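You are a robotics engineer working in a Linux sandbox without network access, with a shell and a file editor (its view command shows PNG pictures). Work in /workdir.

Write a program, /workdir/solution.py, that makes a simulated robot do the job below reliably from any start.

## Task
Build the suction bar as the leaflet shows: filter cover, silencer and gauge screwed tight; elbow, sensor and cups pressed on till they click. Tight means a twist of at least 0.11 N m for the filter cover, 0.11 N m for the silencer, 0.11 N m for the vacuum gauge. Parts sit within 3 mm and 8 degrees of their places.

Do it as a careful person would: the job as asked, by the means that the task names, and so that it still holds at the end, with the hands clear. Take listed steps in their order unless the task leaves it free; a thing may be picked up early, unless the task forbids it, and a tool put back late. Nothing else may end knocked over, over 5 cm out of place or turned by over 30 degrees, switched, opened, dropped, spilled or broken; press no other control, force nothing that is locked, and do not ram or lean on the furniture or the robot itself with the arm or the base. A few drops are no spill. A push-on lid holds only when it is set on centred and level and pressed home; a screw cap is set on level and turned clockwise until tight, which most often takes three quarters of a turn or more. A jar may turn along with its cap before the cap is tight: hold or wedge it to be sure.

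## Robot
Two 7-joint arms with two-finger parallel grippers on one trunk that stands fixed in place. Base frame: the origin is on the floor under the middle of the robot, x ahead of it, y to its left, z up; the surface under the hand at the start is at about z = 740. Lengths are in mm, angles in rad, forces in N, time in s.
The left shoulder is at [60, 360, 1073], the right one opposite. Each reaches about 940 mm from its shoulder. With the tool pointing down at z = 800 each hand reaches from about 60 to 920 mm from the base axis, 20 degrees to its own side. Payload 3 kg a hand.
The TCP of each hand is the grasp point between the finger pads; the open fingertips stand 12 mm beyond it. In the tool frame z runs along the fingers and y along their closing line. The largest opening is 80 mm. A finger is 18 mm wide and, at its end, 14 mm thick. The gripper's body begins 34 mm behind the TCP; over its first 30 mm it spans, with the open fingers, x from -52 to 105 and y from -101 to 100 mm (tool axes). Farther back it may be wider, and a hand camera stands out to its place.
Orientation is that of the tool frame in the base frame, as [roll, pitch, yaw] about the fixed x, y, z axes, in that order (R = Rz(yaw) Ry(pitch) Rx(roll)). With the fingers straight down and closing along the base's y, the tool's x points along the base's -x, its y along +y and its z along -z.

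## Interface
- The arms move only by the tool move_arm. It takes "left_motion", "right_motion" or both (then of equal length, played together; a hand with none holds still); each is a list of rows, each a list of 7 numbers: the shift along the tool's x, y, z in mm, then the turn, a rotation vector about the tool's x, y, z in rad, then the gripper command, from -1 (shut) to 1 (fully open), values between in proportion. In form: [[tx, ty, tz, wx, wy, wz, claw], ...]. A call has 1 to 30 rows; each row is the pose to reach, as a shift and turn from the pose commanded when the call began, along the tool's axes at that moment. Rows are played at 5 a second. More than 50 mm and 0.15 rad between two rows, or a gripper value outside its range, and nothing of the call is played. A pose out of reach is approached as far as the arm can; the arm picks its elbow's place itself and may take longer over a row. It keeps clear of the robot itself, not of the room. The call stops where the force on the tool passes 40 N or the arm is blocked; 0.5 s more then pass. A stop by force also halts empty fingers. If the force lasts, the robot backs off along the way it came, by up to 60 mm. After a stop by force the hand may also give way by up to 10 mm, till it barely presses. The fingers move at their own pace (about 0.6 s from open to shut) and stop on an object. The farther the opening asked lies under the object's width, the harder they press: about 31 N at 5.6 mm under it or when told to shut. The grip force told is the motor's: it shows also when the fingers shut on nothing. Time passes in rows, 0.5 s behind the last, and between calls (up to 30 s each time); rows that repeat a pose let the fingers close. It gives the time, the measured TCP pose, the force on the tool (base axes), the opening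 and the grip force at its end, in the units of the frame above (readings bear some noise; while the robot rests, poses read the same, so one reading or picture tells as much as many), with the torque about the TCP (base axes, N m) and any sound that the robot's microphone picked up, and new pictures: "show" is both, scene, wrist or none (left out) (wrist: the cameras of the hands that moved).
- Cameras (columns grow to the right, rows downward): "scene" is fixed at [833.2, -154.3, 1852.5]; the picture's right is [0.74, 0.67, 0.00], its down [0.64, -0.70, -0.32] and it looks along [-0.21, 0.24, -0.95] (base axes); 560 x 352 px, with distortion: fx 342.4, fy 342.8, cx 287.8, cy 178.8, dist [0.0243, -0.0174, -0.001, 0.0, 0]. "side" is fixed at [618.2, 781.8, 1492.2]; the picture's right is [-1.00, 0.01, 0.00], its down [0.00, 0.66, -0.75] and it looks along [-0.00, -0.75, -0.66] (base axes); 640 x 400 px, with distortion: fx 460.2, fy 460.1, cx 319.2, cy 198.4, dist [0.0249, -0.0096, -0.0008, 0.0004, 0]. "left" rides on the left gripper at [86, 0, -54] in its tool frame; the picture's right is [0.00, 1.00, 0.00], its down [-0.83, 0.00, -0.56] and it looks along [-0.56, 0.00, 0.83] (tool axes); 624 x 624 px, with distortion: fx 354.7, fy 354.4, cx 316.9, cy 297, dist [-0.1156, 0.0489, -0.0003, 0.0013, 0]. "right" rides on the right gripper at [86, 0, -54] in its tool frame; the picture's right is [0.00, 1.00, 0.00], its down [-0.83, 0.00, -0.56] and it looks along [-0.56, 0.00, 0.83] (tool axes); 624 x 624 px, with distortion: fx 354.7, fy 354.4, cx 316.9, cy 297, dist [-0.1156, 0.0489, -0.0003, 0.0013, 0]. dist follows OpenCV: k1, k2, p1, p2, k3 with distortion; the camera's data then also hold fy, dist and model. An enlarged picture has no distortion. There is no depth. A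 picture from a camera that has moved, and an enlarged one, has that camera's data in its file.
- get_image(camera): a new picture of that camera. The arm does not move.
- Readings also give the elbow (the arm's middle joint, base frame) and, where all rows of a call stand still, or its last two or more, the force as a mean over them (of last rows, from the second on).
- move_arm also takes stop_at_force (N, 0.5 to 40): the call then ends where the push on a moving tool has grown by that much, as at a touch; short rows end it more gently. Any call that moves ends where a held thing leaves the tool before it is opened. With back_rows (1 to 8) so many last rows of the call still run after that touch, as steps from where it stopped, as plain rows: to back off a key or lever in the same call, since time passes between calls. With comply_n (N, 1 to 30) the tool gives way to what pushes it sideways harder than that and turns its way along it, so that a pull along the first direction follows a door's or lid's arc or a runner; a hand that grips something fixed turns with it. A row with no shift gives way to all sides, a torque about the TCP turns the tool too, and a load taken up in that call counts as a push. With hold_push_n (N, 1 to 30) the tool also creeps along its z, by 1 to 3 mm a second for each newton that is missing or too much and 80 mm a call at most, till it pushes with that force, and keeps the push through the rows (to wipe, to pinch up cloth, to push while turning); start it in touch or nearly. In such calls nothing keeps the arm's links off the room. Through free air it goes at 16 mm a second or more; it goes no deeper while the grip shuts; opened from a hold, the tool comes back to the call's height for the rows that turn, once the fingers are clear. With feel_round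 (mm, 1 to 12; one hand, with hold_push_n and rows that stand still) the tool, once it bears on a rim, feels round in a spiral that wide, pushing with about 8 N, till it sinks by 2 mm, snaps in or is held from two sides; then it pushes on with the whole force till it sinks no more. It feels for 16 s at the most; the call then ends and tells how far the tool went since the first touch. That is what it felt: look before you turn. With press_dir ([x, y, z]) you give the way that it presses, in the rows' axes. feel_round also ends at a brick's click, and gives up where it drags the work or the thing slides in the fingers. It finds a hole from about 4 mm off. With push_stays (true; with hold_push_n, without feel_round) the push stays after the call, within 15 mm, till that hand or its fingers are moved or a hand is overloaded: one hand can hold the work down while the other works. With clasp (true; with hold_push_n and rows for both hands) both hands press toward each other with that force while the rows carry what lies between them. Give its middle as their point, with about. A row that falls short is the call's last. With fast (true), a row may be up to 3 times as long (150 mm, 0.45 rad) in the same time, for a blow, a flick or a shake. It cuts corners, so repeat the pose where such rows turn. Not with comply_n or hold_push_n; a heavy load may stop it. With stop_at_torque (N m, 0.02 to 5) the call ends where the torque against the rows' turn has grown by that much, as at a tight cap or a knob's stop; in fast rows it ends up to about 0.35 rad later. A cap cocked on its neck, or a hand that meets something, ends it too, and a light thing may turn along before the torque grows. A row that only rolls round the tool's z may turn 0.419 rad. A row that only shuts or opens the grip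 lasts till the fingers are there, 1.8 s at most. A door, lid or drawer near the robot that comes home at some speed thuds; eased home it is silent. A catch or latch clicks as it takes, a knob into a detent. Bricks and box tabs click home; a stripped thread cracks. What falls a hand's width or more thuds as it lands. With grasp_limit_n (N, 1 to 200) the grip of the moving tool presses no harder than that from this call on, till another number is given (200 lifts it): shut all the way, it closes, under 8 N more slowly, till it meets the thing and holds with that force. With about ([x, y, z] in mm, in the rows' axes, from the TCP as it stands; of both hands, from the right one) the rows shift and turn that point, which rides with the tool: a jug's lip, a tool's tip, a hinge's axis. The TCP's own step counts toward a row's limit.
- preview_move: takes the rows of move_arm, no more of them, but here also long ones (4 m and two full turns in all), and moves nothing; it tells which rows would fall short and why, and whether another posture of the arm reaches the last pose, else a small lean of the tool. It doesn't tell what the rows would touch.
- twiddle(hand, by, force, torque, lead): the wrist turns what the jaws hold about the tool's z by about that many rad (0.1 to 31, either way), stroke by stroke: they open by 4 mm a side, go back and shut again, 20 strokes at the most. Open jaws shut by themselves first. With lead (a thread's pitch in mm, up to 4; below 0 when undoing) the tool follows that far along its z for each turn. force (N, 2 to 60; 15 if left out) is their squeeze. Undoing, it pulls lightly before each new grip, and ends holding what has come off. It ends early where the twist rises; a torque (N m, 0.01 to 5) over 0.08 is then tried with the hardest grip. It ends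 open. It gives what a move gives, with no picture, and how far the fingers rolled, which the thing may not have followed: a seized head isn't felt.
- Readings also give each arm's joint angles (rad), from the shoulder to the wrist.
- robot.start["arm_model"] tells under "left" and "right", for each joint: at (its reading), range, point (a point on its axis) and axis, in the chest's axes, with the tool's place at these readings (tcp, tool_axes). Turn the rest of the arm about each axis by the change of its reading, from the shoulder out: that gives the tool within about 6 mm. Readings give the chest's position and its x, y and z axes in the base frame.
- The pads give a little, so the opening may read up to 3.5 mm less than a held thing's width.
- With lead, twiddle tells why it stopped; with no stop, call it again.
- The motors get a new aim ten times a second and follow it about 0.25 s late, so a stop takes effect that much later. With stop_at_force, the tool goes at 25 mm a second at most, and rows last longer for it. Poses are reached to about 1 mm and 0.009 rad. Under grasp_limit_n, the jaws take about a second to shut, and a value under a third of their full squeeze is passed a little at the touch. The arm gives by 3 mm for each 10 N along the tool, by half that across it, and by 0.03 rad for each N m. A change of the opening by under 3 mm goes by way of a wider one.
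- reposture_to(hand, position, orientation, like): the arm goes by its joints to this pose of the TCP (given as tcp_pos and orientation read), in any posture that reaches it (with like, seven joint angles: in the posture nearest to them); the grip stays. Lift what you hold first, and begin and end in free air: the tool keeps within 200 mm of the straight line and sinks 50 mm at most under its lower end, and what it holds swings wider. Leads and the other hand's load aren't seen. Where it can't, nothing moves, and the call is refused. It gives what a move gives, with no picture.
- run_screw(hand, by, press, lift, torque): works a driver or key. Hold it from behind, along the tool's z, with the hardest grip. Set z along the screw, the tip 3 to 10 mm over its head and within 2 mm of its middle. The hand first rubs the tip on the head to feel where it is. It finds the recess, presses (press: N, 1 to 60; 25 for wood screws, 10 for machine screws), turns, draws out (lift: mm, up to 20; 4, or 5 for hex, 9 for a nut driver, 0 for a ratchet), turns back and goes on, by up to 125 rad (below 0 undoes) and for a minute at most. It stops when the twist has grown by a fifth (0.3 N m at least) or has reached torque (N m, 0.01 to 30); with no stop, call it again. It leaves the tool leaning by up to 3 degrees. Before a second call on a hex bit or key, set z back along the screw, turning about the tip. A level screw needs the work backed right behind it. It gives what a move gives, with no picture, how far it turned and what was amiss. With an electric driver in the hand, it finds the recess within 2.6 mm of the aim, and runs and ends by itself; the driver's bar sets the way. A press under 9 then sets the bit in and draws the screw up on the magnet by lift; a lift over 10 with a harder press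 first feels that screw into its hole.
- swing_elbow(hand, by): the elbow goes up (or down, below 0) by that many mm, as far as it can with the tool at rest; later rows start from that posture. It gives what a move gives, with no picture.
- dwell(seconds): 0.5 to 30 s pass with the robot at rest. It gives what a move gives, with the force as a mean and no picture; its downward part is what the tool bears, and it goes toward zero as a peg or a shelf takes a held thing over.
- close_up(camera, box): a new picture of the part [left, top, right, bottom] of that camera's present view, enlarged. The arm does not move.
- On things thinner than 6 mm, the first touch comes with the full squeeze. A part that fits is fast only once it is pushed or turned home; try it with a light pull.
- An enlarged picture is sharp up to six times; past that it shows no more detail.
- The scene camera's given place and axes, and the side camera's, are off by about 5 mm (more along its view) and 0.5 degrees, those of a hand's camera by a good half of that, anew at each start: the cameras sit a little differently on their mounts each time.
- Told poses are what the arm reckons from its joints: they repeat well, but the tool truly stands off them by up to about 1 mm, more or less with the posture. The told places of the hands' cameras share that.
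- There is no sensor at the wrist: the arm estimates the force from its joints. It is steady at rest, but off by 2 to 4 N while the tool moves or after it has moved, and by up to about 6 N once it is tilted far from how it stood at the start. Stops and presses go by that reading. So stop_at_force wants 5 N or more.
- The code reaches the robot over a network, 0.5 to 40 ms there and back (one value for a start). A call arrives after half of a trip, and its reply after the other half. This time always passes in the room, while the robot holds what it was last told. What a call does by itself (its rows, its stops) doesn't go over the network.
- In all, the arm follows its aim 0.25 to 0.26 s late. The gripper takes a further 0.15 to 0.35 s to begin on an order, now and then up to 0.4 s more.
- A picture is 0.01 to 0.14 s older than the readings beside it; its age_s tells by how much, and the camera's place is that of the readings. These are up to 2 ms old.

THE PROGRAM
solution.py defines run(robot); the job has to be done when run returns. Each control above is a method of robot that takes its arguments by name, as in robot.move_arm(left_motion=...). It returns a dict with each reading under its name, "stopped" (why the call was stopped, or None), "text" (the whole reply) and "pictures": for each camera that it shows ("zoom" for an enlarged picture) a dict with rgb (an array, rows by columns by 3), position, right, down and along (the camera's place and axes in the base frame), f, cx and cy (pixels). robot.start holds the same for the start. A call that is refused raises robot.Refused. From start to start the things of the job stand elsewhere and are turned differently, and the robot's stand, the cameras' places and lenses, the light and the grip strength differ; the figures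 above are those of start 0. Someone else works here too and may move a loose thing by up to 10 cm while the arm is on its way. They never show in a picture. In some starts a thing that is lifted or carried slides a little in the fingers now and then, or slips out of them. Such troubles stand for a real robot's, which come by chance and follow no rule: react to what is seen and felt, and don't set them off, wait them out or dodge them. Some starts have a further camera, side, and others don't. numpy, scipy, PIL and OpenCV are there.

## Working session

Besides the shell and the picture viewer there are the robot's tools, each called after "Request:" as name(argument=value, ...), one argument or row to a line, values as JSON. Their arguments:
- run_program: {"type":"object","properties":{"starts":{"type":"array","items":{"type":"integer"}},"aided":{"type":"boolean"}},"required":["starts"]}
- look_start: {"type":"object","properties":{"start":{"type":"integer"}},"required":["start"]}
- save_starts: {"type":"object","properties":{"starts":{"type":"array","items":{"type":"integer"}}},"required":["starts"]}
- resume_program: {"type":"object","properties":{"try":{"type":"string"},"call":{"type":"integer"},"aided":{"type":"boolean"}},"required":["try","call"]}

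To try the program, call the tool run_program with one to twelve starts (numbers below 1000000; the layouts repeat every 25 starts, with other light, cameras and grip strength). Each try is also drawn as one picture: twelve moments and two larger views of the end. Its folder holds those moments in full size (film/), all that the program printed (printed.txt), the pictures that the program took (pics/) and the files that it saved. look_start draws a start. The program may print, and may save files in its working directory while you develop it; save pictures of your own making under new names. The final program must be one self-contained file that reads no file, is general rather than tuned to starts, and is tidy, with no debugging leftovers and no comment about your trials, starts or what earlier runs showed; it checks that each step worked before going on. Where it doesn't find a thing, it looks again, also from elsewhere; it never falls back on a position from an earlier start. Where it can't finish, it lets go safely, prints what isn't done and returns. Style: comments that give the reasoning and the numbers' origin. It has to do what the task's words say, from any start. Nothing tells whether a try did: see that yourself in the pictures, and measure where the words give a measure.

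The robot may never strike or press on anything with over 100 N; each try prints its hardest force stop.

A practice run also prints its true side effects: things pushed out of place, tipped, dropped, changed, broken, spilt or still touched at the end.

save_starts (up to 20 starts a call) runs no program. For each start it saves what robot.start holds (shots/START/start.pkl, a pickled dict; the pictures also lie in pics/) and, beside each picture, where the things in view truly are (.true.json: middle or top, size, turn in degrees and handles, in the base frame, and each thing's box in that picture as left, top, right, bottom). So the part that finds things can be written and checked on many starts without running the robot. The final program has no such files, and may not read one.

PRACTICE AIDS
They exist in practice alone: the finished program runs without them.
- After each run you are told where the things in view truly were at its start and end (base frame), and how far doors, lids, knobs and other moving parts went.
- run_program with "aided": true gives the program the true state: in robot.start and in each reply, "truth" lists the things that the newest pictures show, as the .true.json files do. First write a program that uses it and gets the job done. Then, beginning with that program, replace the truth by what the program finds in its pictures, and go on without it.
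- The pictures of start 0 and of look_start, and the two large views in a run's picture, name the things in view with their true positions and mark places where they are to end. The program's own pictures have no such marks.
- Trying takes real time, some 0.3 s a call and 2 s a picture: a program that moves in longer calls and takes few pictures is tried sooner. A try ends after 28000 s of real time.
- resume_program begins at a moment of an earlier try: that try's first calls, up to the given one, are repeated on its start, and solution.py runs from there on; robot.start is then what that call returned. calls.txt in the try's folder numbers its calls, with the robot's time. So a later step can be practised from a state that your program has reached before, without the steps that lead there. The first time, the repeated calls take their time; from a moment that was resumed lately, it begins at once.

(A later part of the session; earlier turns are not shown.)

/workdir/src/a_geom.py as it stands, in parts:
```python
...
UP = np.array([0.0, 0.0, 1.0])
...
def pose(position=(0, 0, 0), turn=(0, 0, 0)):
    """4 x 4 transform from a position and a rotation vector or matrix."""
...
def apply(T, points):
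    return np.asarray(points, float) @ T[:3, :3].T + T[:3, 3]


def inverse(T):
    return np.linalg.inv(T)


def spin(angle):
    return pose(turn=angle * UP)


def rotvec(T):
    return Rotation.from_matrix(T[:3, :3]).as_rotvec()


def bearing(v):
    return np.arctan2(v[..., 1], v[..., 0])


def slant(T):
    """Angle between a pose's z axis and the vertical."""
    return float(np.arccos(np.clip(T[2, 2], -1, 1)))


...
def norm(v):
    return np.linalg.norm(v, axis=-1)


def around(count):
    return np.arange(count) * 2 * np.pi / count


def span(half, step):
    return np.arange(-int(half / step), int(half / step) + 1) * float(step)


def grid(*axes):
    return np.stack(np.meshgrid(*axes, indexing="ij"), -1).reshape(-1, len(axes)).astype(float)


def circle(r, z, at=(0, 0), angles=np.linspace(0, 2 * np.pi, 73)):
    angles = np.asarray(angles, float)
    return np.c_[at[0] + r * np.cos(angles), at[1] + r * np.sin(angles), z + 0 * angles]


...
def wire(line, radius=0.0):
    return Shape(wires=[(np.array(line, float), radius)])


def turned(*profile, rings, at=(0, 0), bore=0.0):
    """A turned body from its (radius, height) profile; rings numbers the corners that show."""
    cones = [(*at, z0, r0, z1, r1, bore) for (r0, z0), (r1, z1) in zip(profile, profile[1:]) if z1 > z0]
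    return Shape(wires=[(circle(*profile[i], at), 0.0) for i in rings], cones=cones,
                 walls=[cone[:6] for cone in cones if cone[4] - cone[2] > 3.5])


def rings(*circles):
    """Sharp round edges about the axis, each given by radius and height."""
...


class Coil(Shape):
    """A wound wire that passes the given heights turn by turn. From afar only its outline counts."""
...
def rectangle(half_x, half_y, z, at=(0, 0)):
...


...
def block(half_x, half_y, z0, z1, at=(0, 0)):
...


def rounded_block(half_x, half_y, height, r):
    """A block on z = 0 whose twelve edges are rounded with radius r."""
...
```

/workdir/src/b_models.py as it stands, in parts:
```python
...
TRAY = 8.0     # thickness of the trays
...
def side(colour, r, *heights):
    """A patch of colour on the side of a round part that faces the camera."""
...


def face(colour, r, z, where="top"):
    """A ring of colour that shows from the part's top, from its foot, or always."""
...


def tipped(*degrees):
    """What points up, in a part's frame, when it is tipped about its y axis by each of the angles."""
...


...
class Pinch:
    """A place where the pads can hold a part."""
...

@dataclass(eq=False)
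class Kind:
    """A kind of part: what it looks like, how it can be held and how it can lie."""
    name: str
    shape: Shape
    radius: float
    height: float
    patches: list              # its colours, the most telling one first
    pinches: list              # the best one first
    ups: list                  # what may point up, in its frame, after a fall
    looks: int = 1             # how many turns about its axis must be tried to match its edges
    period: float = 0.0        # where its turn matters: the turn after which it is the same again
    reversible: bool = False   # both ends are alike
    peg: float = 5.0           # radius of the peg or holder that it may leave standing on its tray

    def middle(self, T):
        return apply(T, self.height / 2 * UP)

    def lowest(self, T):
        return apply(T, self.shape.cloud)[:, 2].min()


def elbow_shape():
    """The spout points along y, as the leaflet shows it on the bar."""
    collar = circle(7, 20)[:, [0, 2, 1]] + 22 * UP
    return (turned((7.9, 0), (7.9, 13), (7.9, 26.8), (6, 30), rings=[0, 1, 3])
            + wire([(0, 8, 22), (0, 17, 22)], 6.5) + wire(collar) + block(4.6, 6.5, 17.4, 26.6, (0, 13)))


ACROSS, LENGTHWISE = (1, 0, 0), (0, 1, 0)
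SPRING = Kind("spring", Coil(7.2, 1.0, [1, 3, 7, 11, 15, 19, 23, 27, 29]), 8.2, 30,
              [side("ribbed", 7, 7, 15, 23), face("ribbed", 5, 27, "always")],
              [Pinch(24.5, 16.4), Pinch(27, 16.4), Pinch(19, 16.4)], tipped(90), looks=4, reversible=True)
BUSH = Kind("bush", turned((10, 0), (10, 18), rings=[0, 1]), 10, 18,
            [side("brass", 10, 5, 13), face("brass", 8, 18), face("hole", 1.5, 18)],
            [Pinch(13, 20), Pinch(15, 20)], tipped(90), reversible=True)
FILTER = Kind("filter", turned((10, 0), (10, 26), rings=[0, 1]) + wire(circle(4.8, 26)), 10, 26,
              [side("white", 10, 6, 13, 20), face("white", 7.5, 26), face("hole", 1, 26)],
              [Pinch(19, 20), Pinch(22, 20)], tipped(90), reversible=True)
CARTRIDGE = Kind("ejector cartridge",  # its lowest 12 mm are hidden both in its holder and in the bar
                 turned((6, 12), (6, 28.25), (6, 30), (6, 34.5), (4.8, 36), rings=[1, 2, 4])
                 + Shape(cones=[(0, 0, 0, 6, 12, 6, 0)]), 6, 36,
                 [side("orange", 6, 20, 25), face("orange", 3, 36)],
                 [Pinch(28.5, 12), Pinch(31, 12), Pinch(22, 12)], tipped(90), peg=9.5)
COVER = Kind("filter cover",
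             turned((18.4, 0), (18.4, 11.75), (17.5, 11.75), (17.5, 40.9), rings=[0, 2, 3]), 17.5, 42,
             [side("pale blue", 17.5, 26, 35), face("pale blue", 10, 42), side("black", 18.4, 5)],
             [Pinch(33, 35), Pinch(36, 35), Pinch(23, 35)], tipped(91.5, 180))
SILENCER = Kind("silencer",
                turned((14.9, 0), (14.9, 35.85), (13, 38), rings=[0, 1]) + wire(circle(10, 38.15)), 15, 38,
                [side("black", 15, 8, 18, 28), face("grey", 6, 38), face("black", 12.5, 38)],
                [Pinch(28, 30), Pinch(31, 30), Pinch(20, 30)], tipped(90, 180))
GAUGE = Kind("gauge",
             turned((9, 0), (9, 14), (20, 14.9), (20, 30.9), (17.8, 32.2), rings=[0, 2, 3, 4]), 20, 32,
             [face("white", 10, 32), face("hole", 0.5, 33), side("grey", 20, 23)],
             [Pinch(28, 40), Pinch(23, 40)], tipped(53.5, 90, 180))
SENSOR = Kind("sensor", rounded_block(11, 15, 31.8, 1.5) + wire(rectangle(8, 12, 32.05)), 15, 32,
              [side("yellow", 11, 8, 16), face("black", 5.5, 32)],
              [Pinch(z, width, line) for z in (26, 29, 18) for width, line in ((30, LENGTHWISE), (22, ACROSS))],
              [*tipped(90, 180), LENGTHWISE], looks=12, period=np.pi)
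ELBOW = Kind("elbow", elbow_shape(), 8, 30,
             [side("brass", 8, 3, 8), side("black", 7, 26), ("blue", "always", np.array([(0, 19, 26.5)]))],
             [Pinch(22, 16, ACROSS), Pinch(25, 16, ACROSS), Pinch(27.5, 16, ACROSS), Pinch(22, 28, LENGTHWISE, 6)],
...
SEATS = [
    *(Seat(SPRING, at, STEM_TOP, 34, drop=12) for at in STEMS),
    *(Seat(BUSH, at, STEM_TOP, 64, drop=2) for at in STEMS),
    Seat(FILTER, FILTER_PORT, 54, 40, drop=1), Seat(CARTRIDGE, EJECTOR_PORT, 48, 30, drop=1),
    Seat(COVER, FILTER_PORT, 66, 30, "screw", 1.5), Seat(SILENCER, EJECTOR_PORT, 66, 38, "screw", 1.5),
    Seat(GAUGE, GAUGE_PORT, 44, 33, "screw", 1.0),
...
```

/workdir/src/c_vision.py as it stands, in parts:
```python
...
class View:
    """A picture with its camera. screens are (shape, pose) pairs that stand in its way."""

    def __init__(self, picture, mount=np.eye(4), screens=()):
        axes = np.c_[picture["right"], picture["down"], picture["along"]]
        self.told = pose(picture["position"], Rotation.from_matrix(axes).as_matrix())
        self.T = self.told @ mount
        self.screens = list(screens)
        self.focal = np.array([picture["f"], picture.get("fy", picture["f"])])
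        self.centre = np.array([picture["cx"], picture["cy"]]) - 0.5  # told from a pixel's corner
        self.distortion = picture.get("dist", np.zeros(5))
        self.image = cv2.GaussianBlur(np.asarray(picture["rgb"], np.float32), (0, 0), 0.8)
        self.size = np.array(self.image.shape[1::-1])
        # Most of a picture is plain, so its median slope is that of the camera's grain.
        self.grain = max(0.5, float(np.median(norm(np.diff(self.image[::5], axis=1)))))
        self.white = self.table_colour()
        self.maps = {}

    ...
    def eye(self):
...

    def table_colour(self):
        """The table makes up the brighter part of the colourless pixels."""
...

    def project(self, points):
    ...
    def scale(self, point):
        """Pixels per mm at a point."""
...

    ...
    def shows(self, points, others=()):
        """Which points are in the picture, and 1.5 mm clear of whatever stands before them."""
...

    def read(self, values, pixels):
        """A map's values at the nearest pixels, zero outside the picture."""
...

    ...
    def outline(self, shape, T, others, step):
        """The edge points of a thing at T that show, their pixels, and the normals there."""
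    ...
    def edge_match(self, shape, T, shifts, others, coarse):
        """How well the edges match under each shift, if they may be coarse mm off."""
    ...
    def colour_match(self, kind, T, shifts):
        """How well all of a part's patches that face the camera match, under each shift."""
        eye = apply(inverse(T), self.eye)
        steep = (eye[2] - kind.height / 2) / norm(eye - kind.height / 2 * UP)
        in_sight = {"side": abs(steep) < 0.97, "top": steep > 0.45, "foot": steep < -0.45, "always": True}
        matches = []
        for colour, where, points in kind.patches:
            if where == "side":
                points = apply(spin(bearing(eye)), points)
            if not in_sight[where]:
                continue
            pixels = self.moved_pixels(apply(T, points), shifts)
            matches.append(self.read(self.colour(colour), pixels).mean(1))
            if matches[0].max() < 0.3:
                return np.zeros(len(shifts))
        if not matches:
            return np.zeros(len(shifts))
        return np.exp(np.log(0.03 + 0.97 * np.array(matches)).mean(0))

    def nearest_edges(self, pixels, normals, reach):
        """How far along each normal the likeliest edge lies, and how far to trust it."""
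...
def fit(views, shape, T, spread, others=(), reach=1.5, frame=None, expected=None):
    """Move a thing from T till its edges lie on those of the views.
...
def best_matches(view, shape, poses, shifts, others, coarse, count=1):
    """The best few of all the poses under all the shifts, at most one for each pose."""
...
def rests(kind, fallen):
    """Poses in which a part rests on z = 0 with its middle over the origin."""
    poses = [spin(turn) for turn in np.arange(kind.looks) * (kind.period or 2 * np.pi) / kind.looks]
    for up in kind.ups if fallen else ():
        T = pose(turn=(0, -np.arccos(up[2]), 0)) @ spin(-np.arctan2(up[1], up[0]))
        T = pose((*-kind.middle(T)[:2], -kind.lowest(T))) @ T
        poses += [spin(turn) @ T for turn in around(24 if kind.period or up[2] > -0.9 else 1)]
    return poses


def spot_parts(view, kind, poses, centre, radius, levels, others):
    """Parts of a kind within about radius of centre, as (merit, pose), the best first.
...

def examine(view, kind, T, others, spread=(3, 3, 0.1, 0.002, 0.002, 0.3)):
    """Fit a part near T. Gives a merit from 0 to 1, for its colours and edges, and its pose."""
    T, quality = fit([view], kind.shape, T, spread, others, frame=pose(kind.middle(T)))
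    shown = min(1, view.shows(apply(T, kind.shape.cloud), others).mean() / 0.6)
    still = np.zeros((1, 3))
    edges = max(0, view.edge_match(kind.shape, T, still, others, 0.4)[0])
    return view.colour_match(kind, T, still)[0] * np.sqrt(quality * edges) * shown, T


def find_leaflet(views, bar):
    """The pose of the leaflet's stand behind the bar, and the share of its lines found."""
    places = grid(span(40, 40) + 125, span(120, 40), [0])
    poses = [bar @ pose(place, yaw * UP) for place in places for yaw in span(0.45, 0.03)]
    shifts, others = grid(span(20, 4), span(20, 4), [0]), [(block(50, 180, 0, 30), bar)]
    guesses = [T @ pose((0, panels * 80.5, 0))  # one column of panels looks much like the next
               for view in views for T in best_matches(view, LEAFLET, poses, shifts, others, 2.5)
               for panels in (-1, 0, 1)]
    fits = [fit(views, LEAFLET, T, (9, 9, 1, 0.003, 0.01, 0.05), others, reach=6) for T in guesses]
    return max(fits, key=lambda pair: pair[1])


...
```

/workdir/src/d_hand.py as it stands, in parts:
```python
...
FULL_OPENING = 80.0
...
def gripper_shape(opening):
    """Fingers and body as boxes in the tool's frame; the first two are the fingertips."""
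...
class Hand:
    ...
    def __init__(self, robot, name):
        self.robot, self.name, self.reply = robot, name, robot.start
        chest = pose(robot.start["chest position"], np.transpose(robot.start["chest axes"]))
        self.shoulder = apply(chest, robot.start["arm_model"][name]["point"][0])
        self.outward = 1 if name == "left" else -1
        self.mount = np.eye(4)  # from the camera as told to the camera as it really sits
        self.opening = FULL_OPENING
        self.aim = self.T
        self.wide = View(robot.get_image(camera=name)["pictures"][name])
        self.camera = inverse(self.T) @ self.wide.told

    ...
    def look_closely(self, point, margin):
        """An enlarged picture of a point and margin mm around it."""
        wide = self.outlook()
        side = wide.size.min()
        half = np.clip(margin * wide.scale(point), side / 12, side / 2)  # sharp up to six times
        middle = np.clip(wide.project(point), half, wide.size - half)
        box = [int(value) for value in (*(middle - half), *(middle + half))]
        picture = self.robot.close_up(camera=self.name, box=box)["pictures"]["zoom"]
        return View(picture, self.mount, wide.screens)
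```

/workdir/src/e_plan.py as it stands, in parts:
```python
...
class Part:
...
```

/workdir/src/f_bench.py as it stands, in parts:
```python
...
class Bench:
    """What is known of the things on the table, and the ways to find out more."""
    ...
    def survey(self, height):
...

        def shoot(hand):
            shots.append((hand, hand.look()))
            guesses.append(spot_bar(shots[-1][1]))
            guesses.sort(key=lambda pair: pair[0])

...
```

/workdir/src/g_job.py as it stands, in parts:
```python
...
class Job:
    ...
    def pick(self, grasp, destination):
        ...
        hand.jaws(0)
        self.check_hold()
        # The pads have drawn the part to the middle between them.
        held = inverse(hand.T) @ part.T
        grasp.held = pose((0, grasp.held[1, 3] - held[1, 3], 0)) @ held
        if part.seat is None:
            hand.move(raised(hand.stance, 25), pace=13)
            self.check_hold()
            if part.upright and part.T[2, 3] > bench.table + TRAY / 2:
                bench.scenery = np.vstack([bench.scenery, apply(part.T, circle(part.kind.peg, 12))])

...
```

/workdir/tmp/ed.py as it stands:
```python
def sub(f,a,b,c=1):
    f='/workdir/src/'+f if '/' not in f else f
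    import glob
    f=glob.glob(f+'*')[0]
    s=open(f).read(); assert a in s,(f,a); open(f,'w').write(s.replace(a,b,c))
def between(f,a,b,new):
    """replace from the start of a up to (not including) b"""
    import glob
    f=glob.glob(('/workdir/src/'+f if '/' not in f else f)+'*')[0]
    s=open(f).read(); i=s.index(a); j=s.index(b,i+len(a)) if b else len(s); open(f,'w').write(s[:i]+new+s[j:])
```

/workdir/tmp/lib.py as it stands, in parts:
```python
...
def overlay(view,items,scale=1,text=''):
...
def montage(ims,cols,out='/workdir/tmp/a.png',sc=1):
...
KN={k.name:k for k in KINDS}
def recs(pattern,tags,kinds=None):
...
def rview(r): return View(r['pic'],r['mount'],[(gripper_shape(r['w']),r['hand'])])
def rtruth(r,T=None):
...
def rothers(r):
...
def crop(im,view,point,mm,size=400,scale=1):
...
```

View /workdir/tmp/a.png

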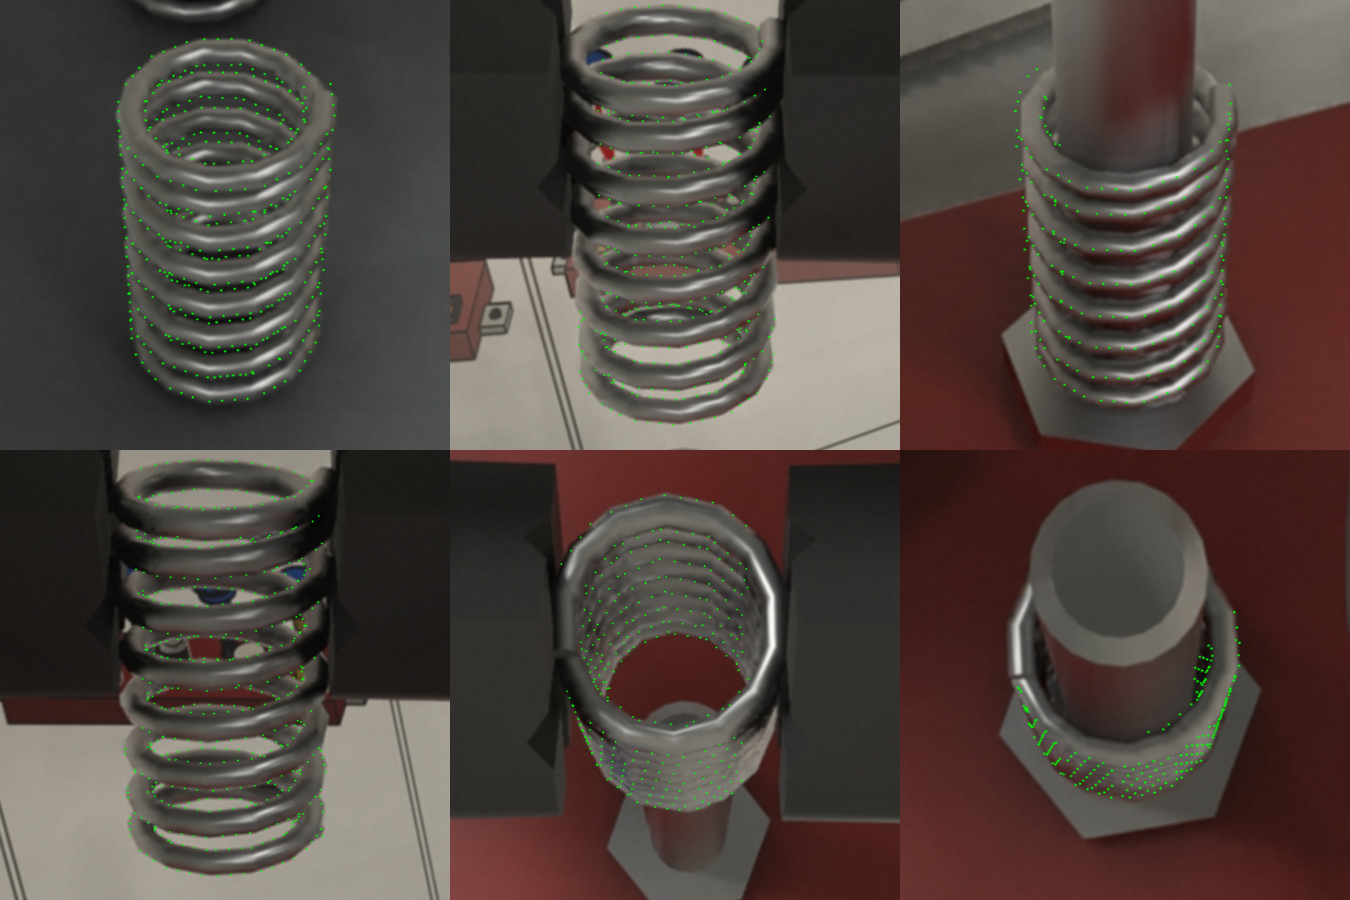

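```bash
cd /workdir && cat > tmp/refine.py <<'EOF'
exec(open('/workdir/tmp/lib.py').read())
def refine(make,x0,items,names,iters=4,prior=1.0):
    """items: (view,T,others,spread,expected). Gauss-Newton over shape parameters and poses"""
    x=np.array(x0,float); n=len(x); items=[list(i) for i in items]
    for it in range(iters):
        H=np.eye(n)/prior**2; g=-(x-np.array(x0))/prior**2; sh=make(*x); shs=[make(*(x+0.05*e)) for e in np.eye(n)]; Q=[]
        for I in items:
            v,T,o,spread,exp=I; T,q=fit([v],sh,T,spread,o,reach=.7,expected=exp); I[1]=T; Q.append(q)
            sc=v.scale(T[:3,3]); P,px,N=v.outline(sh,T,o,.7)
            if len(P)<8 or q<.45: continue
            lim=max(1.2,(.6 if it<iters-2 else .35)*sc); miss,tr=v.nearest_edges(px,N,lim)
            J=[]
            def resid(s):
                _,p2,n2=v.outline(s,T,(),.3); d,i=KDTree(p2).query(px); return np.where((d<.4*sc)&(np.abs((n2[i]*N).sum(1))>.95),((p2[i]-px)*n2[i]).sum(1)*np.sign((n2[i]*N).sum(1)),np.nan)
            r0=resid(sh); J=np.array([(resid(s)-r0)/.05 for s in shs]).T
            bad=~np.isfinite(J).all(1)|(np.abs(np.nan_to_num(J)).max(1)>2.5*sc); J[bad]=0
            pull=((v.project(P+.01*np.eye(3)[:,None])-px)*N).sum(2).T/.01; Jp=np.c_[pull,np.cross(P-T[:3,3],pull)]/lim; J=J/lim; m=miss/lim
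            w=tr/(1+(m/.5)**2)**2*~bad
            A=(Jp.T*w)@Jp+np.diag(np.array(spread,float)**-2); B=(J.T*w)@Jp
            so=np.r_[T[:3,3]-exp[:3,3],rotvec(T@inverse(exp))]; gp=(Jp.T*w)@m-so/np.array(spread)**2
            H+=(J.T*w)@J-B@np.linalg.solve(A,B.T); g+=(J.T*w)@m-B@np.linalg.solve(A,gp)
        x=x+np.linalg.solve(H,g)
    print('q %.3f n %d'%(np.mean(Q),len(Q)),' '.join(f'{a}={b:.2f}({s:.2f})' for a,b,s in zip(names.split(),x,np.sqrt(np.diag(np.linalg.inv(H))))))
    return x,items
def items_of(kind,tags=('held','reloc','seated'),yaw=None,pat='015*',n=14,extra=None):
    out=[]
    for r in recs(pat,tags,(kind,)):
        k=KN[r['kind']]; t=rtruth(r); T=r['T']
        if t and (norm(np.array(t['centre'])-k.middle(T))>(8 if kind=='elbow' else 2.8) or t['tilt']>1): continue
        if slant(T)>.03: continue
        T=pose(T[:3,3],(np.radians(t['yaw']+yaw) if yaw is not None else bearing(T[:3,0]))*UP)
        out.append((rview(r),T,rothers(r)+(extra(r) if extra else []),(1,1,.4,.008,.008,.006 if yaw is not None else .1),T))
    return out[::max(1,len(out)//n)]
EOF
cat > tmp/t13.py <<'EOF'
exec(open('/workdir/tmp/refine.py').read())
w=sys.argv[1:]
if 'a' in w:
  refine(lambda r,w,a,b,c,d:Coil(r,w,[a,b,c,d,15,30-d,30-c,30-b,30-a]),[7.2,1,1,3,7,11],items_of('spring',yaw=0),'r w a b c d')
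if 'b' in w:
  refine(lambda r,h,a,b,c:turned((r,0),(r,h),rings=[0,1],bore=b)+rings((a,h),(b,h-c),(b,c)),[10,18,6.1,5.3,.8],items_of('bush'),'r h a b c')
  refine(lambda r,h,a:turned((r,0),(r,h),rings=[0,1],bore=a)+rings((a,h)),[10,26,4.8],items_of('filter'),'r h a')
  hold=lambda r:[(turned((9.5,0),(9.5,12),rings=[]),r['T'])]*(r['tag']=='reloc' and r['T'][2,3]>744)
  refine(lambda r,a,b,c,d,t,h,e:turned((4.8,0),(r,e),(r,a),(r,b),(r,c),(r,d),(r,34.5),(t,h),rings=[1,2,3,4,5,7]),[6,5,7,28.25,30,4.8,36,1.5],items_of('cartridge',extra=hold),'r a b c d t h e',iters=6)
  def elbow(r,z1,rt,zs,rs,rc,y0,y1):
    col=lambda y:wire(circle(rc,y)[:,[0,2,1]]+zs*UP)
    return turned((r,0),(r,z1),(r,26.8),(rt,30),rings=[0,1,3])+wire([(0,8,zs),(0,y0,zs)],rs)+wire([(0,y0,zs),(0,y1,zs)],rc)+col(y0)+col(y1)+block(4.6,6.5,17.4,26.6,(0,13))
  x,I=refine(elbow,[7.9,13,6,22,6.5,7,17,20],items_of('elbow',yaw=90),'r z1 rt zs rs rc y0 y1',iters=6)
  montage([crop(overlay(v,[(elbow(*x),T,o)],2),v,apply(T,(0,6,15)),20,400,2)[::-1,::-1] for v,T,o,*_ in I[:6]],3)
if 'c' in w:
  refine(lambda r,a,rt,h,rd,hd:turned((r,0),(r,a),(rt,h),rings=[0,1,2])+rings((rd,hd)),[14.9,35.85,13,38,10,38.15],items_of('silencer'),'r a rt h rd hd')
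  refine(lambda x,y,h,r,a,b,c:rounded_block(x,y,h,r)+wire(rectangle(a,b,c)),[11,15,31.8,1.5,8,12,32.05],items_of('sensor'),'x y h r a b c')
  refine(lambda r,a,b,c,d,e,f:turned((9,0),(9,14),(r,a),(r,b),(c,d),rings=[0,2,3,4])+rings((e,f)),[20,14.9,30.9,19,32,17.8,32.2],items_of('gauge'),'r a b c d e f')
  refine(lambda r0,a,b,R,c,d,e:turned((r0,0),(r0,15),(a,b),(13,22),(R,c),(R,d),rings=[0,2,4,5])+rings((e,d)),[11,19.9,18.9,26,32.9,34.9,24],items_of('cup'),'r0 a b R c d e')
  refine(lambda a,b,c,d:turned((a,0),(a,b),(c,b),(c,d),rings=[0,2,3]),[18.4,11.75,17.5,40.9],items_of('cover'),'a b c d')
EOF
export OMP_NUM_THREADS=1; (python tmp/t13.py a c > tmp/o1.txt 2>&1 &  python tmp/t13.py b > tmp/o2.txt 2>&1; wait); cat tmp/o1.txt tmp/o2.txt
```

```text
q 0.707 n 17 r=7.22(0.01) w=0.97(0.01) a=1.06(0.05) b=3.01(0.03) c=7.01(0.03) d=11.00(0.03)
q 0.742 n 12 r=14.98(0.02) a=35.94(0.04) rt=12.99(0.02) h=37.98(0.04) rd=10.03(0.02) hd=38.17(0.04)
q 0.976 n 18 x=11.04(0.04) y=14.99(0.01) h=32.00(0.08) r=1.50(0.06) a=8.05(0.02) b=11.93(0.02) c=32.10(0.05)
q 0.883 n 10 r=20.01(0.02) a=14.92(0.04) b=30.93(0.03) c=18.99(0.02) d=31.98(0.03) e=17.81(0.02) f=32.16(0.03)
q 0.904 n 19 r0=11.01(0.02) a=19.98(0.02) b=18.97(0.04) R=26.01(0.01) c=32.98(0.03) d=35.02(0.03) e=23.97(0.01)
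q 0.899 n 12 a=18.47(0.02) b=11.93(0.05) c=17.51(0.02) d=40.99(0.05)
q 0.919 n 17 r=10.06(0.01) h=18.08(0.05) a=6.18(0.01) b=5.36(0.02) c=0.84(0.06)
q 0.888 n 10 r=10.02(0.02) h=25.98(0.06) a=5.18(0.03)
Traceback (most recent call last):
  File "/workdir/tmp/t13.py", line 9, in <module>
    refine(lambda r,a,b,c,d,t,h,e:turned((4.8,0),(r,e),(r,a),(r,b),(r,c),(r,d),(r,34.5),(t,h),rings=[1,2,3,4,5,7]),[6,5,7,28.25,30,4.8,36,1.5],items_of('cartridge',extra=hold),'r a b c d t h e',iters=6)
                                                                                                                                               ~~~~~~~~^^^^^^^^^^^^^^^^^^^^^^^^
  File "<string>", line 32, in items_of
  File "/workdir/tmp/t13.py", line 8, in <lambda>
    hold=lambda r:[(turned((9.5,0),(9.5,12),rings=[]),r['T'])]*(r['tag']=='reloc' and r['T'][2,3]>744)
                  ~~~~~~~~~~~~~~~~~~~~~~~~~~~~~~~~~~~~~~~~~~~~^^~~~~~~~~~~~~~~~~~~~~~~~~~~~~~~~~~~~~~~
TypeError: can't multiply sequence by non-int of type 'numpy.bool'
```

View /workdir/tmp/a.png

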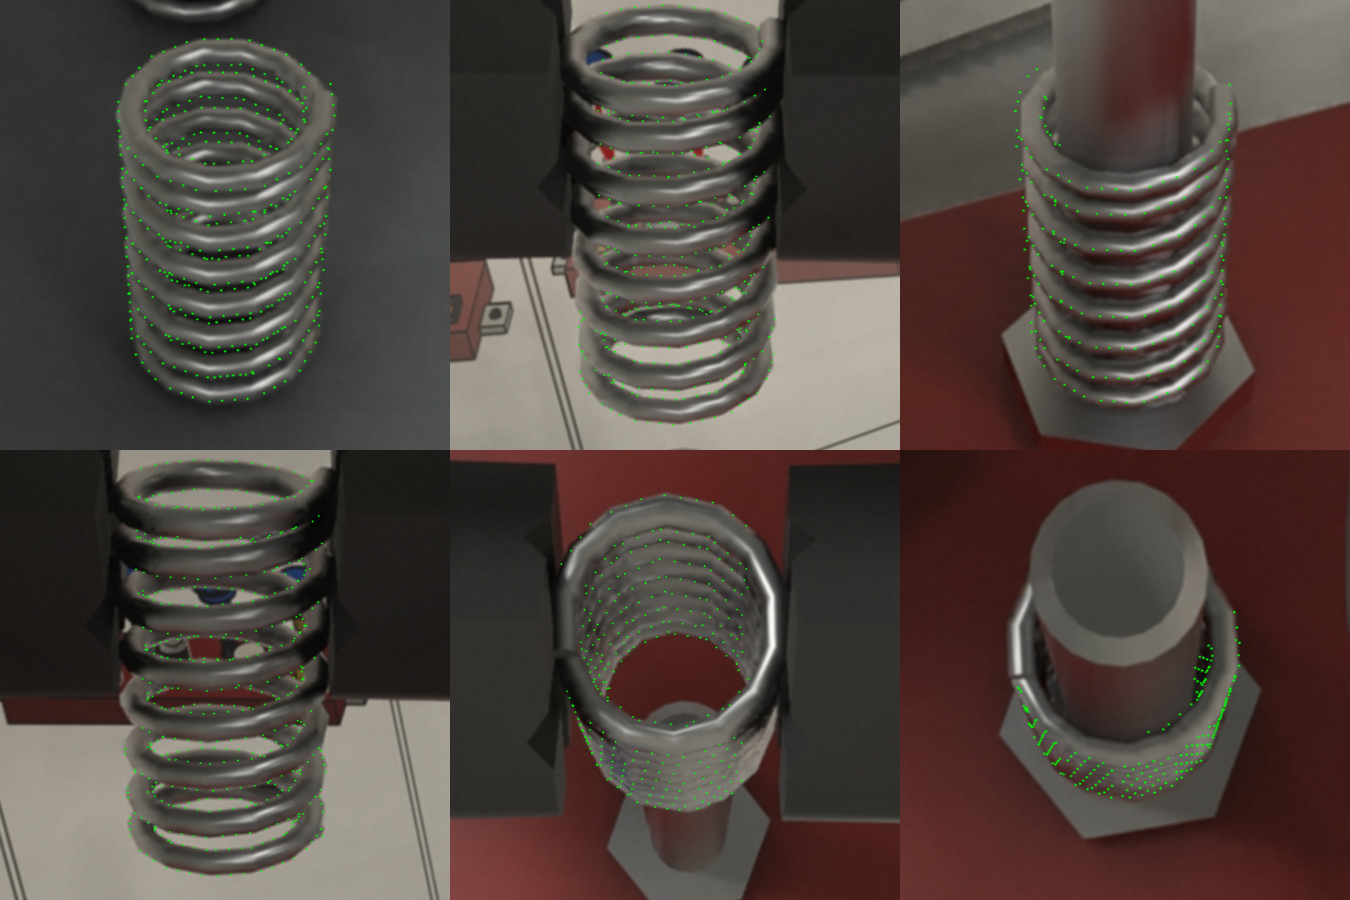

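```bash
cd /workdir && sed -i "s/\*(r\['tag'\]=='reloc' and r\['T'\]\[2,3\]>744)/*int(r['tag']=='reloc' and r['T'][2,3]>744)/" tmp/t13.py && OMP_NUM_THREADS=1 python tmp/t13.py b 2>&1 | tail -4
```

```text
q 0.919 n 17 r=10.06(0.01) h=18.08(0.05) a=6.18(0.01) b=5.36(0.02) c=0.84(0.06)
q 0.888 n 10 r=10.02(0.02) h=25.98(0.06) a=5.18(0.03)
q 0.928 n 14 r=6.03(0.01) a=5.66(0.07) b=7.41(0.08) c=28.15(0.07) d=29.87(0.07) t=4.82(0.02) h=35.90(0.07) e=1.28(0.09)
q 0.879 n 8 r=7.97(0.02) z1=13.00(0.05) rt=6.00(0.02) zs=21.19(0.06) rs=6.64(0.04) rc=6.95(0.05) y0=16.91(0.04) y1=19.97(0.04)
```

View /workdir/tmp/a.png

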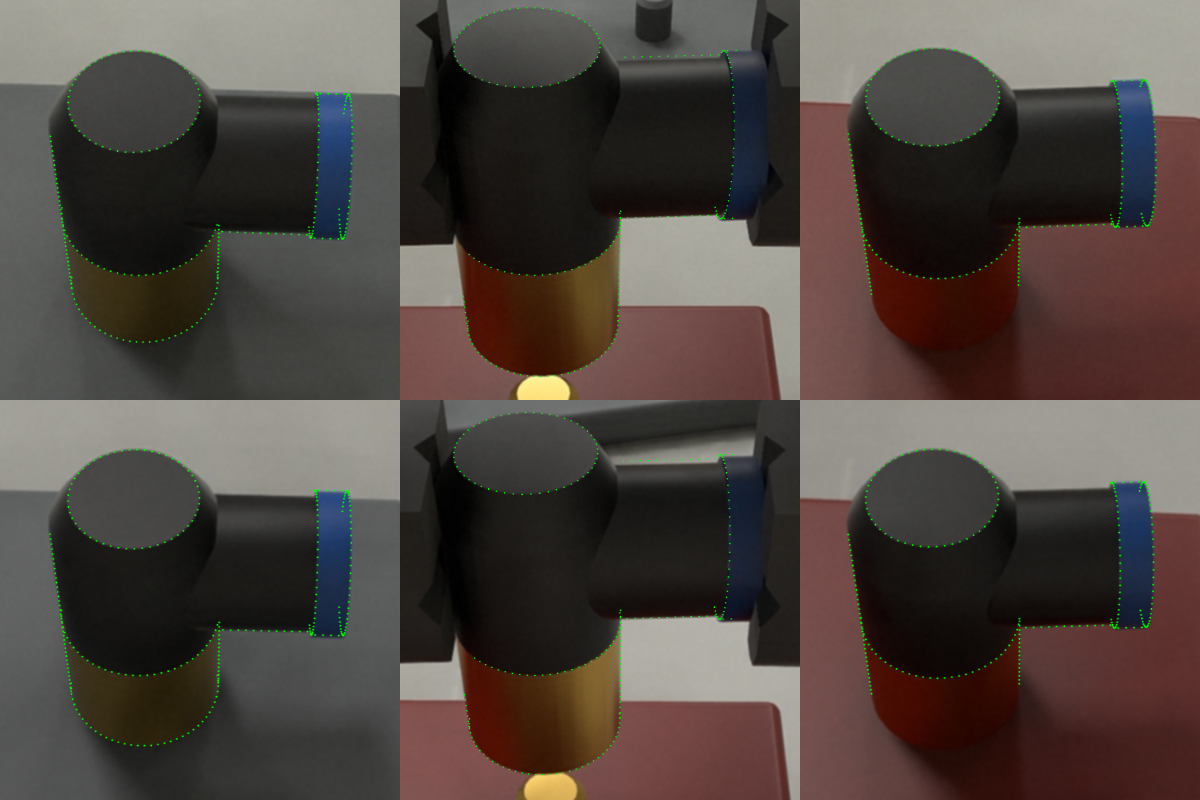

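```bash
cd /workdir && ls runs/015_start1/pics | head -14 && python - <<'EOF'
exec(open('/workdir/tmp/ed.py').read())
between('b_','def elbow_shape','@dataclass(eq=False)\nclass Seat','''def elbow_shape():
    """The spout points along y, as the leaflet shows it on the bar."""
    shape = turned((8, 0), (8, 13), (8, 27), (6, 30), rings=[0, 1, 3]) + rings((4.3, 0))
    for y0, y1, r in ((8, 17, 6.5), (17, 20, 7)):
        shape += wire([(0, y0, 21), (0, y1, 21)], r) + wire(circle(7, y1)[:, [0, 2, 1]] + 21 * UP)
    return shape + block(4.5, 6.5, 16.5, 25.5, (0, 13.5))


def peg(r):
    return turned((r, 0), (r, 11), rings=[])


ACROSS, LENGTHWISE = (1, 0, 0), (0, 1, 0)
SPRING = Kind(
    "spring", Coil(7.2, 0.97, [1, 3, 7, 11, 15, 19, 23, 27, 29]), 8.2, 30,
    [side("ribbed", 7, 7, 15, 23), face("ribbed", 5, 27, "always")],
    [Pinch(24.5, 16.4), Pinch(27, 16.4), Pinch(19, 16.4)], tipped(90), phases=8, reversible=True, stand=peg(3.5))
BUSH = Kind(
    "bush", turned((10, 0), (10, 18), rings=[0, 1], bore=5.3)
    + rings((6.15, 0), (5.33, 0.8), (5.33, 17.2), (6.15, 18)), 10, 18,
    [side("brass", 10, 5, 13), face("brass", 8, 18), face("hole", 1.5, 18)],
    [Pinch(13, 20), Pinch(15, 20)], tipped(90), reversible=True, stand=peg(4))
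FILTER = Kind(
    "filter", turned((10, 0), (10, 26), rings=[0, 1], bore=4.5) + rings((5.2, 0), (5.2, 26)), 10, 26,
    [side("white", 10, 6, 13, 20), face("white", 7.5, 26), face("hole", 1, 26)],
    [Pinch(19, 20), Pinch(22, 20)], tipped(90), reversible=True, stand=peg(4))
CARTRIDGE = Kind(
    "ejector cartridge", turned((4.8, 0), (6, 1.3), (6, 34.5), (4.8, 36), rings=[0, 1, 3])
    + rings((6, 5.7), (6, 7.5), (6, 28.2), (6, 30)), 6, 36,
    [side("orange", 6, 19, 24), face("orange", 3, 36)],
    [Pinch(28.5, 12), Pinch(31, 12), Pinch(22, 12)], tipped(90), stand=peg(8))
COVER = Kind(
    "filter cover", turned((18.5, 0), (18.5, 12), (17.5, 12), (17.5, 41), rings=[0, 2, 3]), 17.5, 42,
    [side("pale blue", 17.5, 26, 35), face("pale blue", 10, 42), side("black", 18.5, 5)],
    [Pinch(33, 35), Pinch(36, 35), Pinch(23, 35)], tipped(91.5, 180))
SILENCER = Kind(
    "silencer", turned((15, 0), (15, 36), (13, 38), rings=[0, 1, 2]) + rings((10, 38.15)), 15, 38,
    [side("black", 15, 8, 18, 28), face("grey", 6, 38), face("black", 12.5, 38)],
    [Pinch(28, 30), Pinch(31, 30), Pinch(20, 30)], tipped(90, 180))
GAUGE = Kind(
    "gauge", turned((9, 0), (9, 14), (20, 15), (20, 31), (19, 32), rings=[0, 2, 3, 4]) + rings((17.8, 32.2)), 20, 32,
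    [face("white", 10, 32), face("hole", 0.5, 33), side("steel", 20, 23)],
    [Pinch(28, 40), Pinch(23, 40)], tipped(53.5, 90, 180))
SENSOR = Kind(
    "sensor", rounded_block(11, 15, 32, 1.5) + wire(rectangle(8, 12, 32.1)), 15, 32,
    [side("yellow", 11, 8, 16), face("hole", 5.5, 32)],
    [Pinch(z, width, line) for z in (26, 29, 18) for width, line in ((30, LENGTHWISE), (22, ACROSS))],
    [*tipped(90, 180), LENGTHWISE], period=np.pi)
ELBOW = Kind(
    "elbow", elbow_shape(), 8, 30,
    [side("black", 7, 18, 26), side("brass", 8, 3, 8), ("blue", "always", np.array([(0, 18.5, 21)]))],
    [Pinch(22, 16, ACROSS), Pinch(25, 16, ACROSS), Pinch(27.5, 16, ACROSS), Pinch(22, 28, LENGTHWISE, 6)],
    [*tipped(90, -90, 180), (0, -0.78, 0.62)], period=2 * np.pi)
CUP = Kind(
    "cup", turned((11, 0), (11, 15), (20, 19), (13, 22), (26, 33), (26, 35), rings=[0, 2, 4, 5])
    + rings((24, 35), (5.5, 0)), 26, 35,
    [side("blue", 12, 20, 30), face("blue", 22, 34)],
    [Pinch(33, 52), Pinch(6, 22)], tipped(65.5, 180))


''')
between('b_','    looks: int','\n    def middle','''    period: float = 0.0        # where its turn matters: the turn after which it is the same again
    phases: int = 1            # where it does not: how many turns must still be tried to match its edges
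    reversible: bool = False   # both ends are alike
    stand: Shape = None        # the peg or holder that it has on its tray
''')
sub('c_','''    def __init__(self, picture, mount=np.eye(4), screens=()):''','''    def __init__(self, picture, mount=np.eye(4), screens=(), white=None):''')
sub('c_','self.white = self.table_colour()','self.white = self.table_colour() if white is None else white')
sub('d_','        return View(picture, self.mount, wide.screens)','        return View(picture, self.mount, wide.screens, self.white)')
sub('d_','        self.opening = FULL_OPENING\n','        self.white = None       # the colour that the table has in its pictures\n        self.opening = FULL_OPENING\n')
sub('f_','''                shoot(hand)
            if guesses''','''                shoot(hand)
            hand.white = shots[-1][1].white
            if guesses''')
sub('c_','return np.exp(np.log(0.03 + 0.97 * np.array(matches)).mean(0))','''# A gleam may wash out any one patch.
        return np.exp(np.log(0.15 + 0.85 * np.minimum(1.3 * np.array(matches), 1)).mean(0))''')
sub('c_','''    poses = [spin(turn) for turn in np.arange(kind.looks) * (kind.period or 2 * np.pi) / kind.looks]
''','''    poses = [spin(turn) for turn in around(24) if turn == 0 or turn < kind.period]
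''')
between('c_','def examine(','def find_leaflet','''def settle(view, kind, T, others, headings=(0,)):
    """Slide a part about on its level, by up to 3 mm, and turn it, to where its edges match best."""
    frame, shifts = pose(kind.middle(T)), grid(span(3, 0.5), span(3, 0.5), [0])
    if len(headings) > 1:
        poses = [frame @ spin(heading) @ inverse(frame) @ T for heading in headings]
        [T] = best_matches(view, kind.shape, poses, shifts, others, 0.75)
    return best_matches(view, kind.shape, [T @ spin(turn) for turn in around(kind.phases)], shifts, others, 0.3)[0]


def examine(view, kind, T, others):
    """Fit a part that rests near T. Gives a merit from 0 to 1, for its colours and edges, and its pose."""
    def screens():
        return [*others, *[(kind.stand, T)] * bool(kind.stand and slant(T) < 0.1)]

    T = settle(view, kind, T, screens(), span(0.1, 0.1) if kind.period or abs(T[2, 2]) < 0.99 else [0])
    T, quality = fit([view], kind.shape, T, (3, 3, 0.1, 0.002, 0.002, 0.3), screens(), 0.8, pose(kind.middle(T)))
    shown = min(1, view.shows(apply(T, kind.shape.cloud), others).mean() / 0.6)
    still = np.zeros((1, 3))
    edges = max(0, view.edge_match(kind.shape, T, still, screens(), 0.3)[0])
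    return view.colour_match(kind, T, still)[0] * np.sqrt(quality * edges) * shown, T


''')
sub('g_','''            if part.upright and part.T[2, 3] > bench.table + TRAY / 2:
                bench.scenery = np.vstack([bench.scenery, apply(part.T, circle(part.kind.peg, 12))])''','''            if part.kind.stand and part.upright and part.T[2, 3] > bench.table + TRAY / 2:
                bench.scenery = np.vstack([bench.scenery, apply(part.T, part.kind.stand.cloud)])''')
EOF
cat >> tmp/lib.py <<'EOF'
import functools
@functools.cache
def rwhite(run):
    run=run.replace('_','_start'); out={}
    for h in ('left','right'):
        f=sorted(glob.glob(f'/workdir/runs/{run}/pics/*_{h}.png'))
        f=[x for x in f if not x.split('/')[-1].startswith('000')][2]
        v=View.__new__(View); v.image=cv2.GaussianBlur(cv2.imread(f)[...,::-1].astype(np.float32),(0,0),.8); out[h]=v.table_colour()
    return out
def rhand(r):
    if 'mount' in r: return 'right' if np.allclose(r['mount'],r['state']['mounts'][0]) else 'left'
    return 'left' if r['centre'][1]>0 else 'right'
def rview(r):
    w=r.get('white'); w=rwhite(r['run'])[rhand(r)] if w is None else w
    if r['tag']=='search':
        v=View(r['pic'],screens=[(gripper_shape(80),r['screens'])],white=w); v.T=r['VT']; return v
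    return View(r['pic'],r['mount'],[(gripper_shape(r['w']),r['hand'])],w)
def rbench(r):
    b=Bench.__new__(Bench); st=r['state']; b.bar=r['bar']; b.scenery=st['scenery']; b.bare=st['bare']; b.trail={}
    b.loose=[Part(KN[n],T) for n,T in st['loose'] if 'T' not in r or norm(T[:2,3]-r['T'][:2,3])>12]; b.fitted={SEATS[i]:Part(SEATS[i].kind,T,SEATS[i]) for i,T in st['fitted']}
    return b
class FakeHand:
    def __init__(s,r): s.v=rview(r); s.T=r['hand']; s.width=r['w']
    def look_closely(s,*a): return s.v
EOF
cat > tmp/b_reloc.py <<'EOF'
exec(open('/workdir/tmp/lib.py').read())
import collections
S=collections.defaultdict(list); rng=np.random.default_rng(0)
for r in recs(sys.argv[1],('reloc',),sys.argv[2:] or None):
    k=KN[r['kind']]; v=rview(r); t=rtruth(r); b=rbench(r); m=k.middle(r['T'])+rng.uniform(-4,4,3)*(1,1,0); t0=time.time()
    F=spot_parts(v,k,rests(k,slant(r['T0'])>.25),m,0,b.levels,b.screens(m))
    if not F: print('NONE',r['run'],r['n'],k.name); continue
    q,T=F[0]; d=(np.array(t['centre'])-6*T[:3,1]*(k is ELBOW) if t else k.middle(r['T']))-k.middle(T)
    S[k.name].append((q,norm(d),time.time()-t0,F[1][0] if len(F)>1 else 0))
    if q<.45 or norm(d)>2.8 or k is ELBOW: print(r['run'],r['n'],k.name,'%.2f'%q,d,t and (t['yaw'],t['tilt']),np.degrees([bearing(T[:3,0]),slant(T)]))
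for n,a in S.items(): a=np.array(a); print(n,len(a),'merit min %.2f med %.2f'%(a[:,0].min(),np.median(a[:,0])),'err med %.1f max %.1f'%(np.median(a[:,1]),a[:,1].max()),'t %.1f'%a[:,2].mean(),'second %.2f'%a[:,3].max())
EOF
OMP_NUM_THREADS=1 python tmp/b_reloc.py '015*'
```

```text
000_left.json
000_left.png
000_right.json
000_right.png
000_scene.json
000_scene.png
000_side.json
000_side.png
001_right.json
001_right.png
002_left.json
002_left.png
005_right.json
005_right.png
015_1 52 spring 0.47 [ 2.94  1.05 -0.04] (-76.0, 0) [-1.03  0.01]
015_1 152 ejector cartridge 0.36 [ 0.58  0.28 -0.06] (-97.0, 0) [0.89 0.  ]
015_1 166 ejector cartridge 0.21 [-0.71 -1.18 -0.04] (-96.0, 0) [-1.52  0.  ]
015_1 351 elbow 0.83 [-0.19 -0.05 -0.1 ] (-97.0, 0) [-6.23  0.02]
015_13 38 spring 0.49 [3.32 0.73 0.02] (-113.0, 0) [-50.77   0.01]
015_16 355 elbow 0.82 [-1.53 -0.11  0.09] (-76.0, 0) [13.68  0.01]
015_16 385 cup 0.56 [ 2.91  0.66 -0.25] (-88.0, 0) [0.47 0.14]
015_22 43 spring 0.53 [-2.9   1.13  0.2 ] (-98.0, 0) [40.78  0.02]
015_22 105 spring 0.48 [ 0.07 -0.93  8.19] (-79.0, 0) [-90.97   0.01]
015_22 217 ejector cartridge 0.36 [-1.43 -0.25  0.19] (-98.0, 0) [1.04 0.  ]
015_22 223 ejector cartridge 0.81 [-2.95  1.84  0.17] (-98.0, 0) [1.3  0.01]
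015_22 435 elbow 0.74 [-1.7  -0.15  0.26] (-98.0, 0) [-9.28  0.05]
spring 19 merit min 0.47 med 0.53 err med 1.7 max 8.2 t 0.4 second 0.00
bush 18 merit min 0.54 med 0.78 err med 1.4 max 2.6 t 0.2 second 0.00
filter 4 merit min 0.74 med 0.85 err med 1.7 max 2.0 t 0.3 second 0.00
ejector cartridge 7 merit min 0.21 med 0.81 err med 1.4 max 3.5 t 0.3 second 0.00
filter cover 4 merit min 0.80 med 0.83 err med 1.7 max 2.4 t 0.3 second 0.00
silencer 4 merit min 0.72 med 0.76 err med 0.1 max 0.1 t 0.3 second 0.00
gauge 3 merit min 0.63 med 0.81 err med 0.1 max 0.1 t 0.4 second 0.00
sensor 5 merit min 0.94 med 0.97 err med 0.0 max 1.5 t 0.9 second 0.00
elbow 3 merit min 0.74 med 0.82 err med 1.5 max 1.7 t 1.0 second 0.00
cup 15 merit min 0.56 med 0.86 err med 1.2 max 3.0 t 0.3 second 0.00
```

```bash
cd /workdir && cat > tmp/dbg.py <<'EOF'
exec(open('/workdir/tmp/lib.py').read())
R=[]
for a in sys.argv[1:]:
    run,n=a.split(':'); R+=[r for r in recs(run.replace('_','_start'),('reloc',)) if r['n']==int(n)]
_ex=examine
def examine(view,kind,T,others):
    m,T2=_ex(view,kind,T,others); z=np.zeros((1,3))
    print('   ',T[:3,3],'->',T2[:3,3],'yaw %.0f m %.2f col %.2f edge %.2f'%(np.degrees(bearing(T2[:3,0])),m,view.colour_match(kind,T2,z)[0],view.edge_match(kind.shape,T2,z,others,.3)[0])); return m,T2
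ims=[]
for r in R:
    k=KN[r['kind']]; v=rview(r); t=rtruth(r); b=rbench(r); print(r['n'],k.name,t and (t['centre'],t['yaw']),'white',v.white); m=k.middle(r['T'])
    F=spot_parts(v,k,rests(k,slant(r['T0'])>.25),m,0,b.levels,b.screens(m))
    ims.append(crop(overlay(v,[(k.shape,T,b.screens(m)) for _,T in F[:1]],2),v,m,max(k.radius,k.height/2)+5,400,2))
montage(ims,min(len(ims),3))
EOF
python tmp/dbg.py 015_1:166 015_1:152 015_22:217 015_22:105 015_13:38 015_1:52
```

```text
166 ejector cartridge ([684.0, 1.0, 758.0], -96.0) white [144.6  142.99 132.53]
    [691.93   8.14 748.05] -> [688.33   4.94 748.04] yaw -4 m 0.20 col 0.34 edge 0.57
    [687.81   4.72 740.05] -> [684.71   2.18 740.04] yaw -2 m 0.21 col 0.34 edge 0.59
152 ejector cartridge ([638.0, 99.0, 766.0], -97.0) white [144.6  142.99 132.53]
    [640.92 101.93 748.05] -> [637.42  98.73 748.06] yaw 1 m 0.36 col 0.39 edge 0.66
    [636.8   98.43 740.05] -> [638.25  99.47 740.04] yaw 1 m 0.41 col 0.84 edge 0.26
217 ejector cartridge ([675.0, 44.0, 766.0], -98.0) white [161.71 166.75 161.2 ]
    [674.91  43.48 747.81] -> [676.43  44.25 747.82] yaw 1 m 0.36 col 0.40 edge 0.64
    [670.52  41.15 739.81] -> [672.14  41.54 739.81] yaw 2 m 0.23 col 0.39 edge 0.49
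105 spring ([859.0, 404.0, 763.0], -79.0) white [161.71 166.75 161.2 ]
    [860.37 404.19 747.81] -> [859.73 404.64 747.81] yaw 95 m 0.48 col 0.86 edge 0.50
    [859.17 404.43 739.81] -> [859.1  404.9  739.81] yaw 177 m 0.47 col 0.86 edge 0.50
38 spring ([665.0, 358.0, 763.0], -113.0) white [140.64 139.1  126.95]
    [662.18 356.75 747.98] -> [662.44 357.26 747.98] yaw -0 m 0.48 col 1.00 edge 0.37
    [670.48 358.29 739.98] -> [668.82 358.94 739.99] yaw -91 m 0.44 col 1.00 edge 0.36
52 spring ([837.0, 362.0, 763.0], -76.0) white [144.6  142.99 132.53]
    [831.74 360.47 748.05] -> [833.03 361.27 748.06] yaw -43 m 0.49 col 1.00 edge 0.41
    [841.46 362.05 740.05] -> [844.03 363.03 740.05] yaw 93 m 0.44 col 1.00 edge 0.37
```

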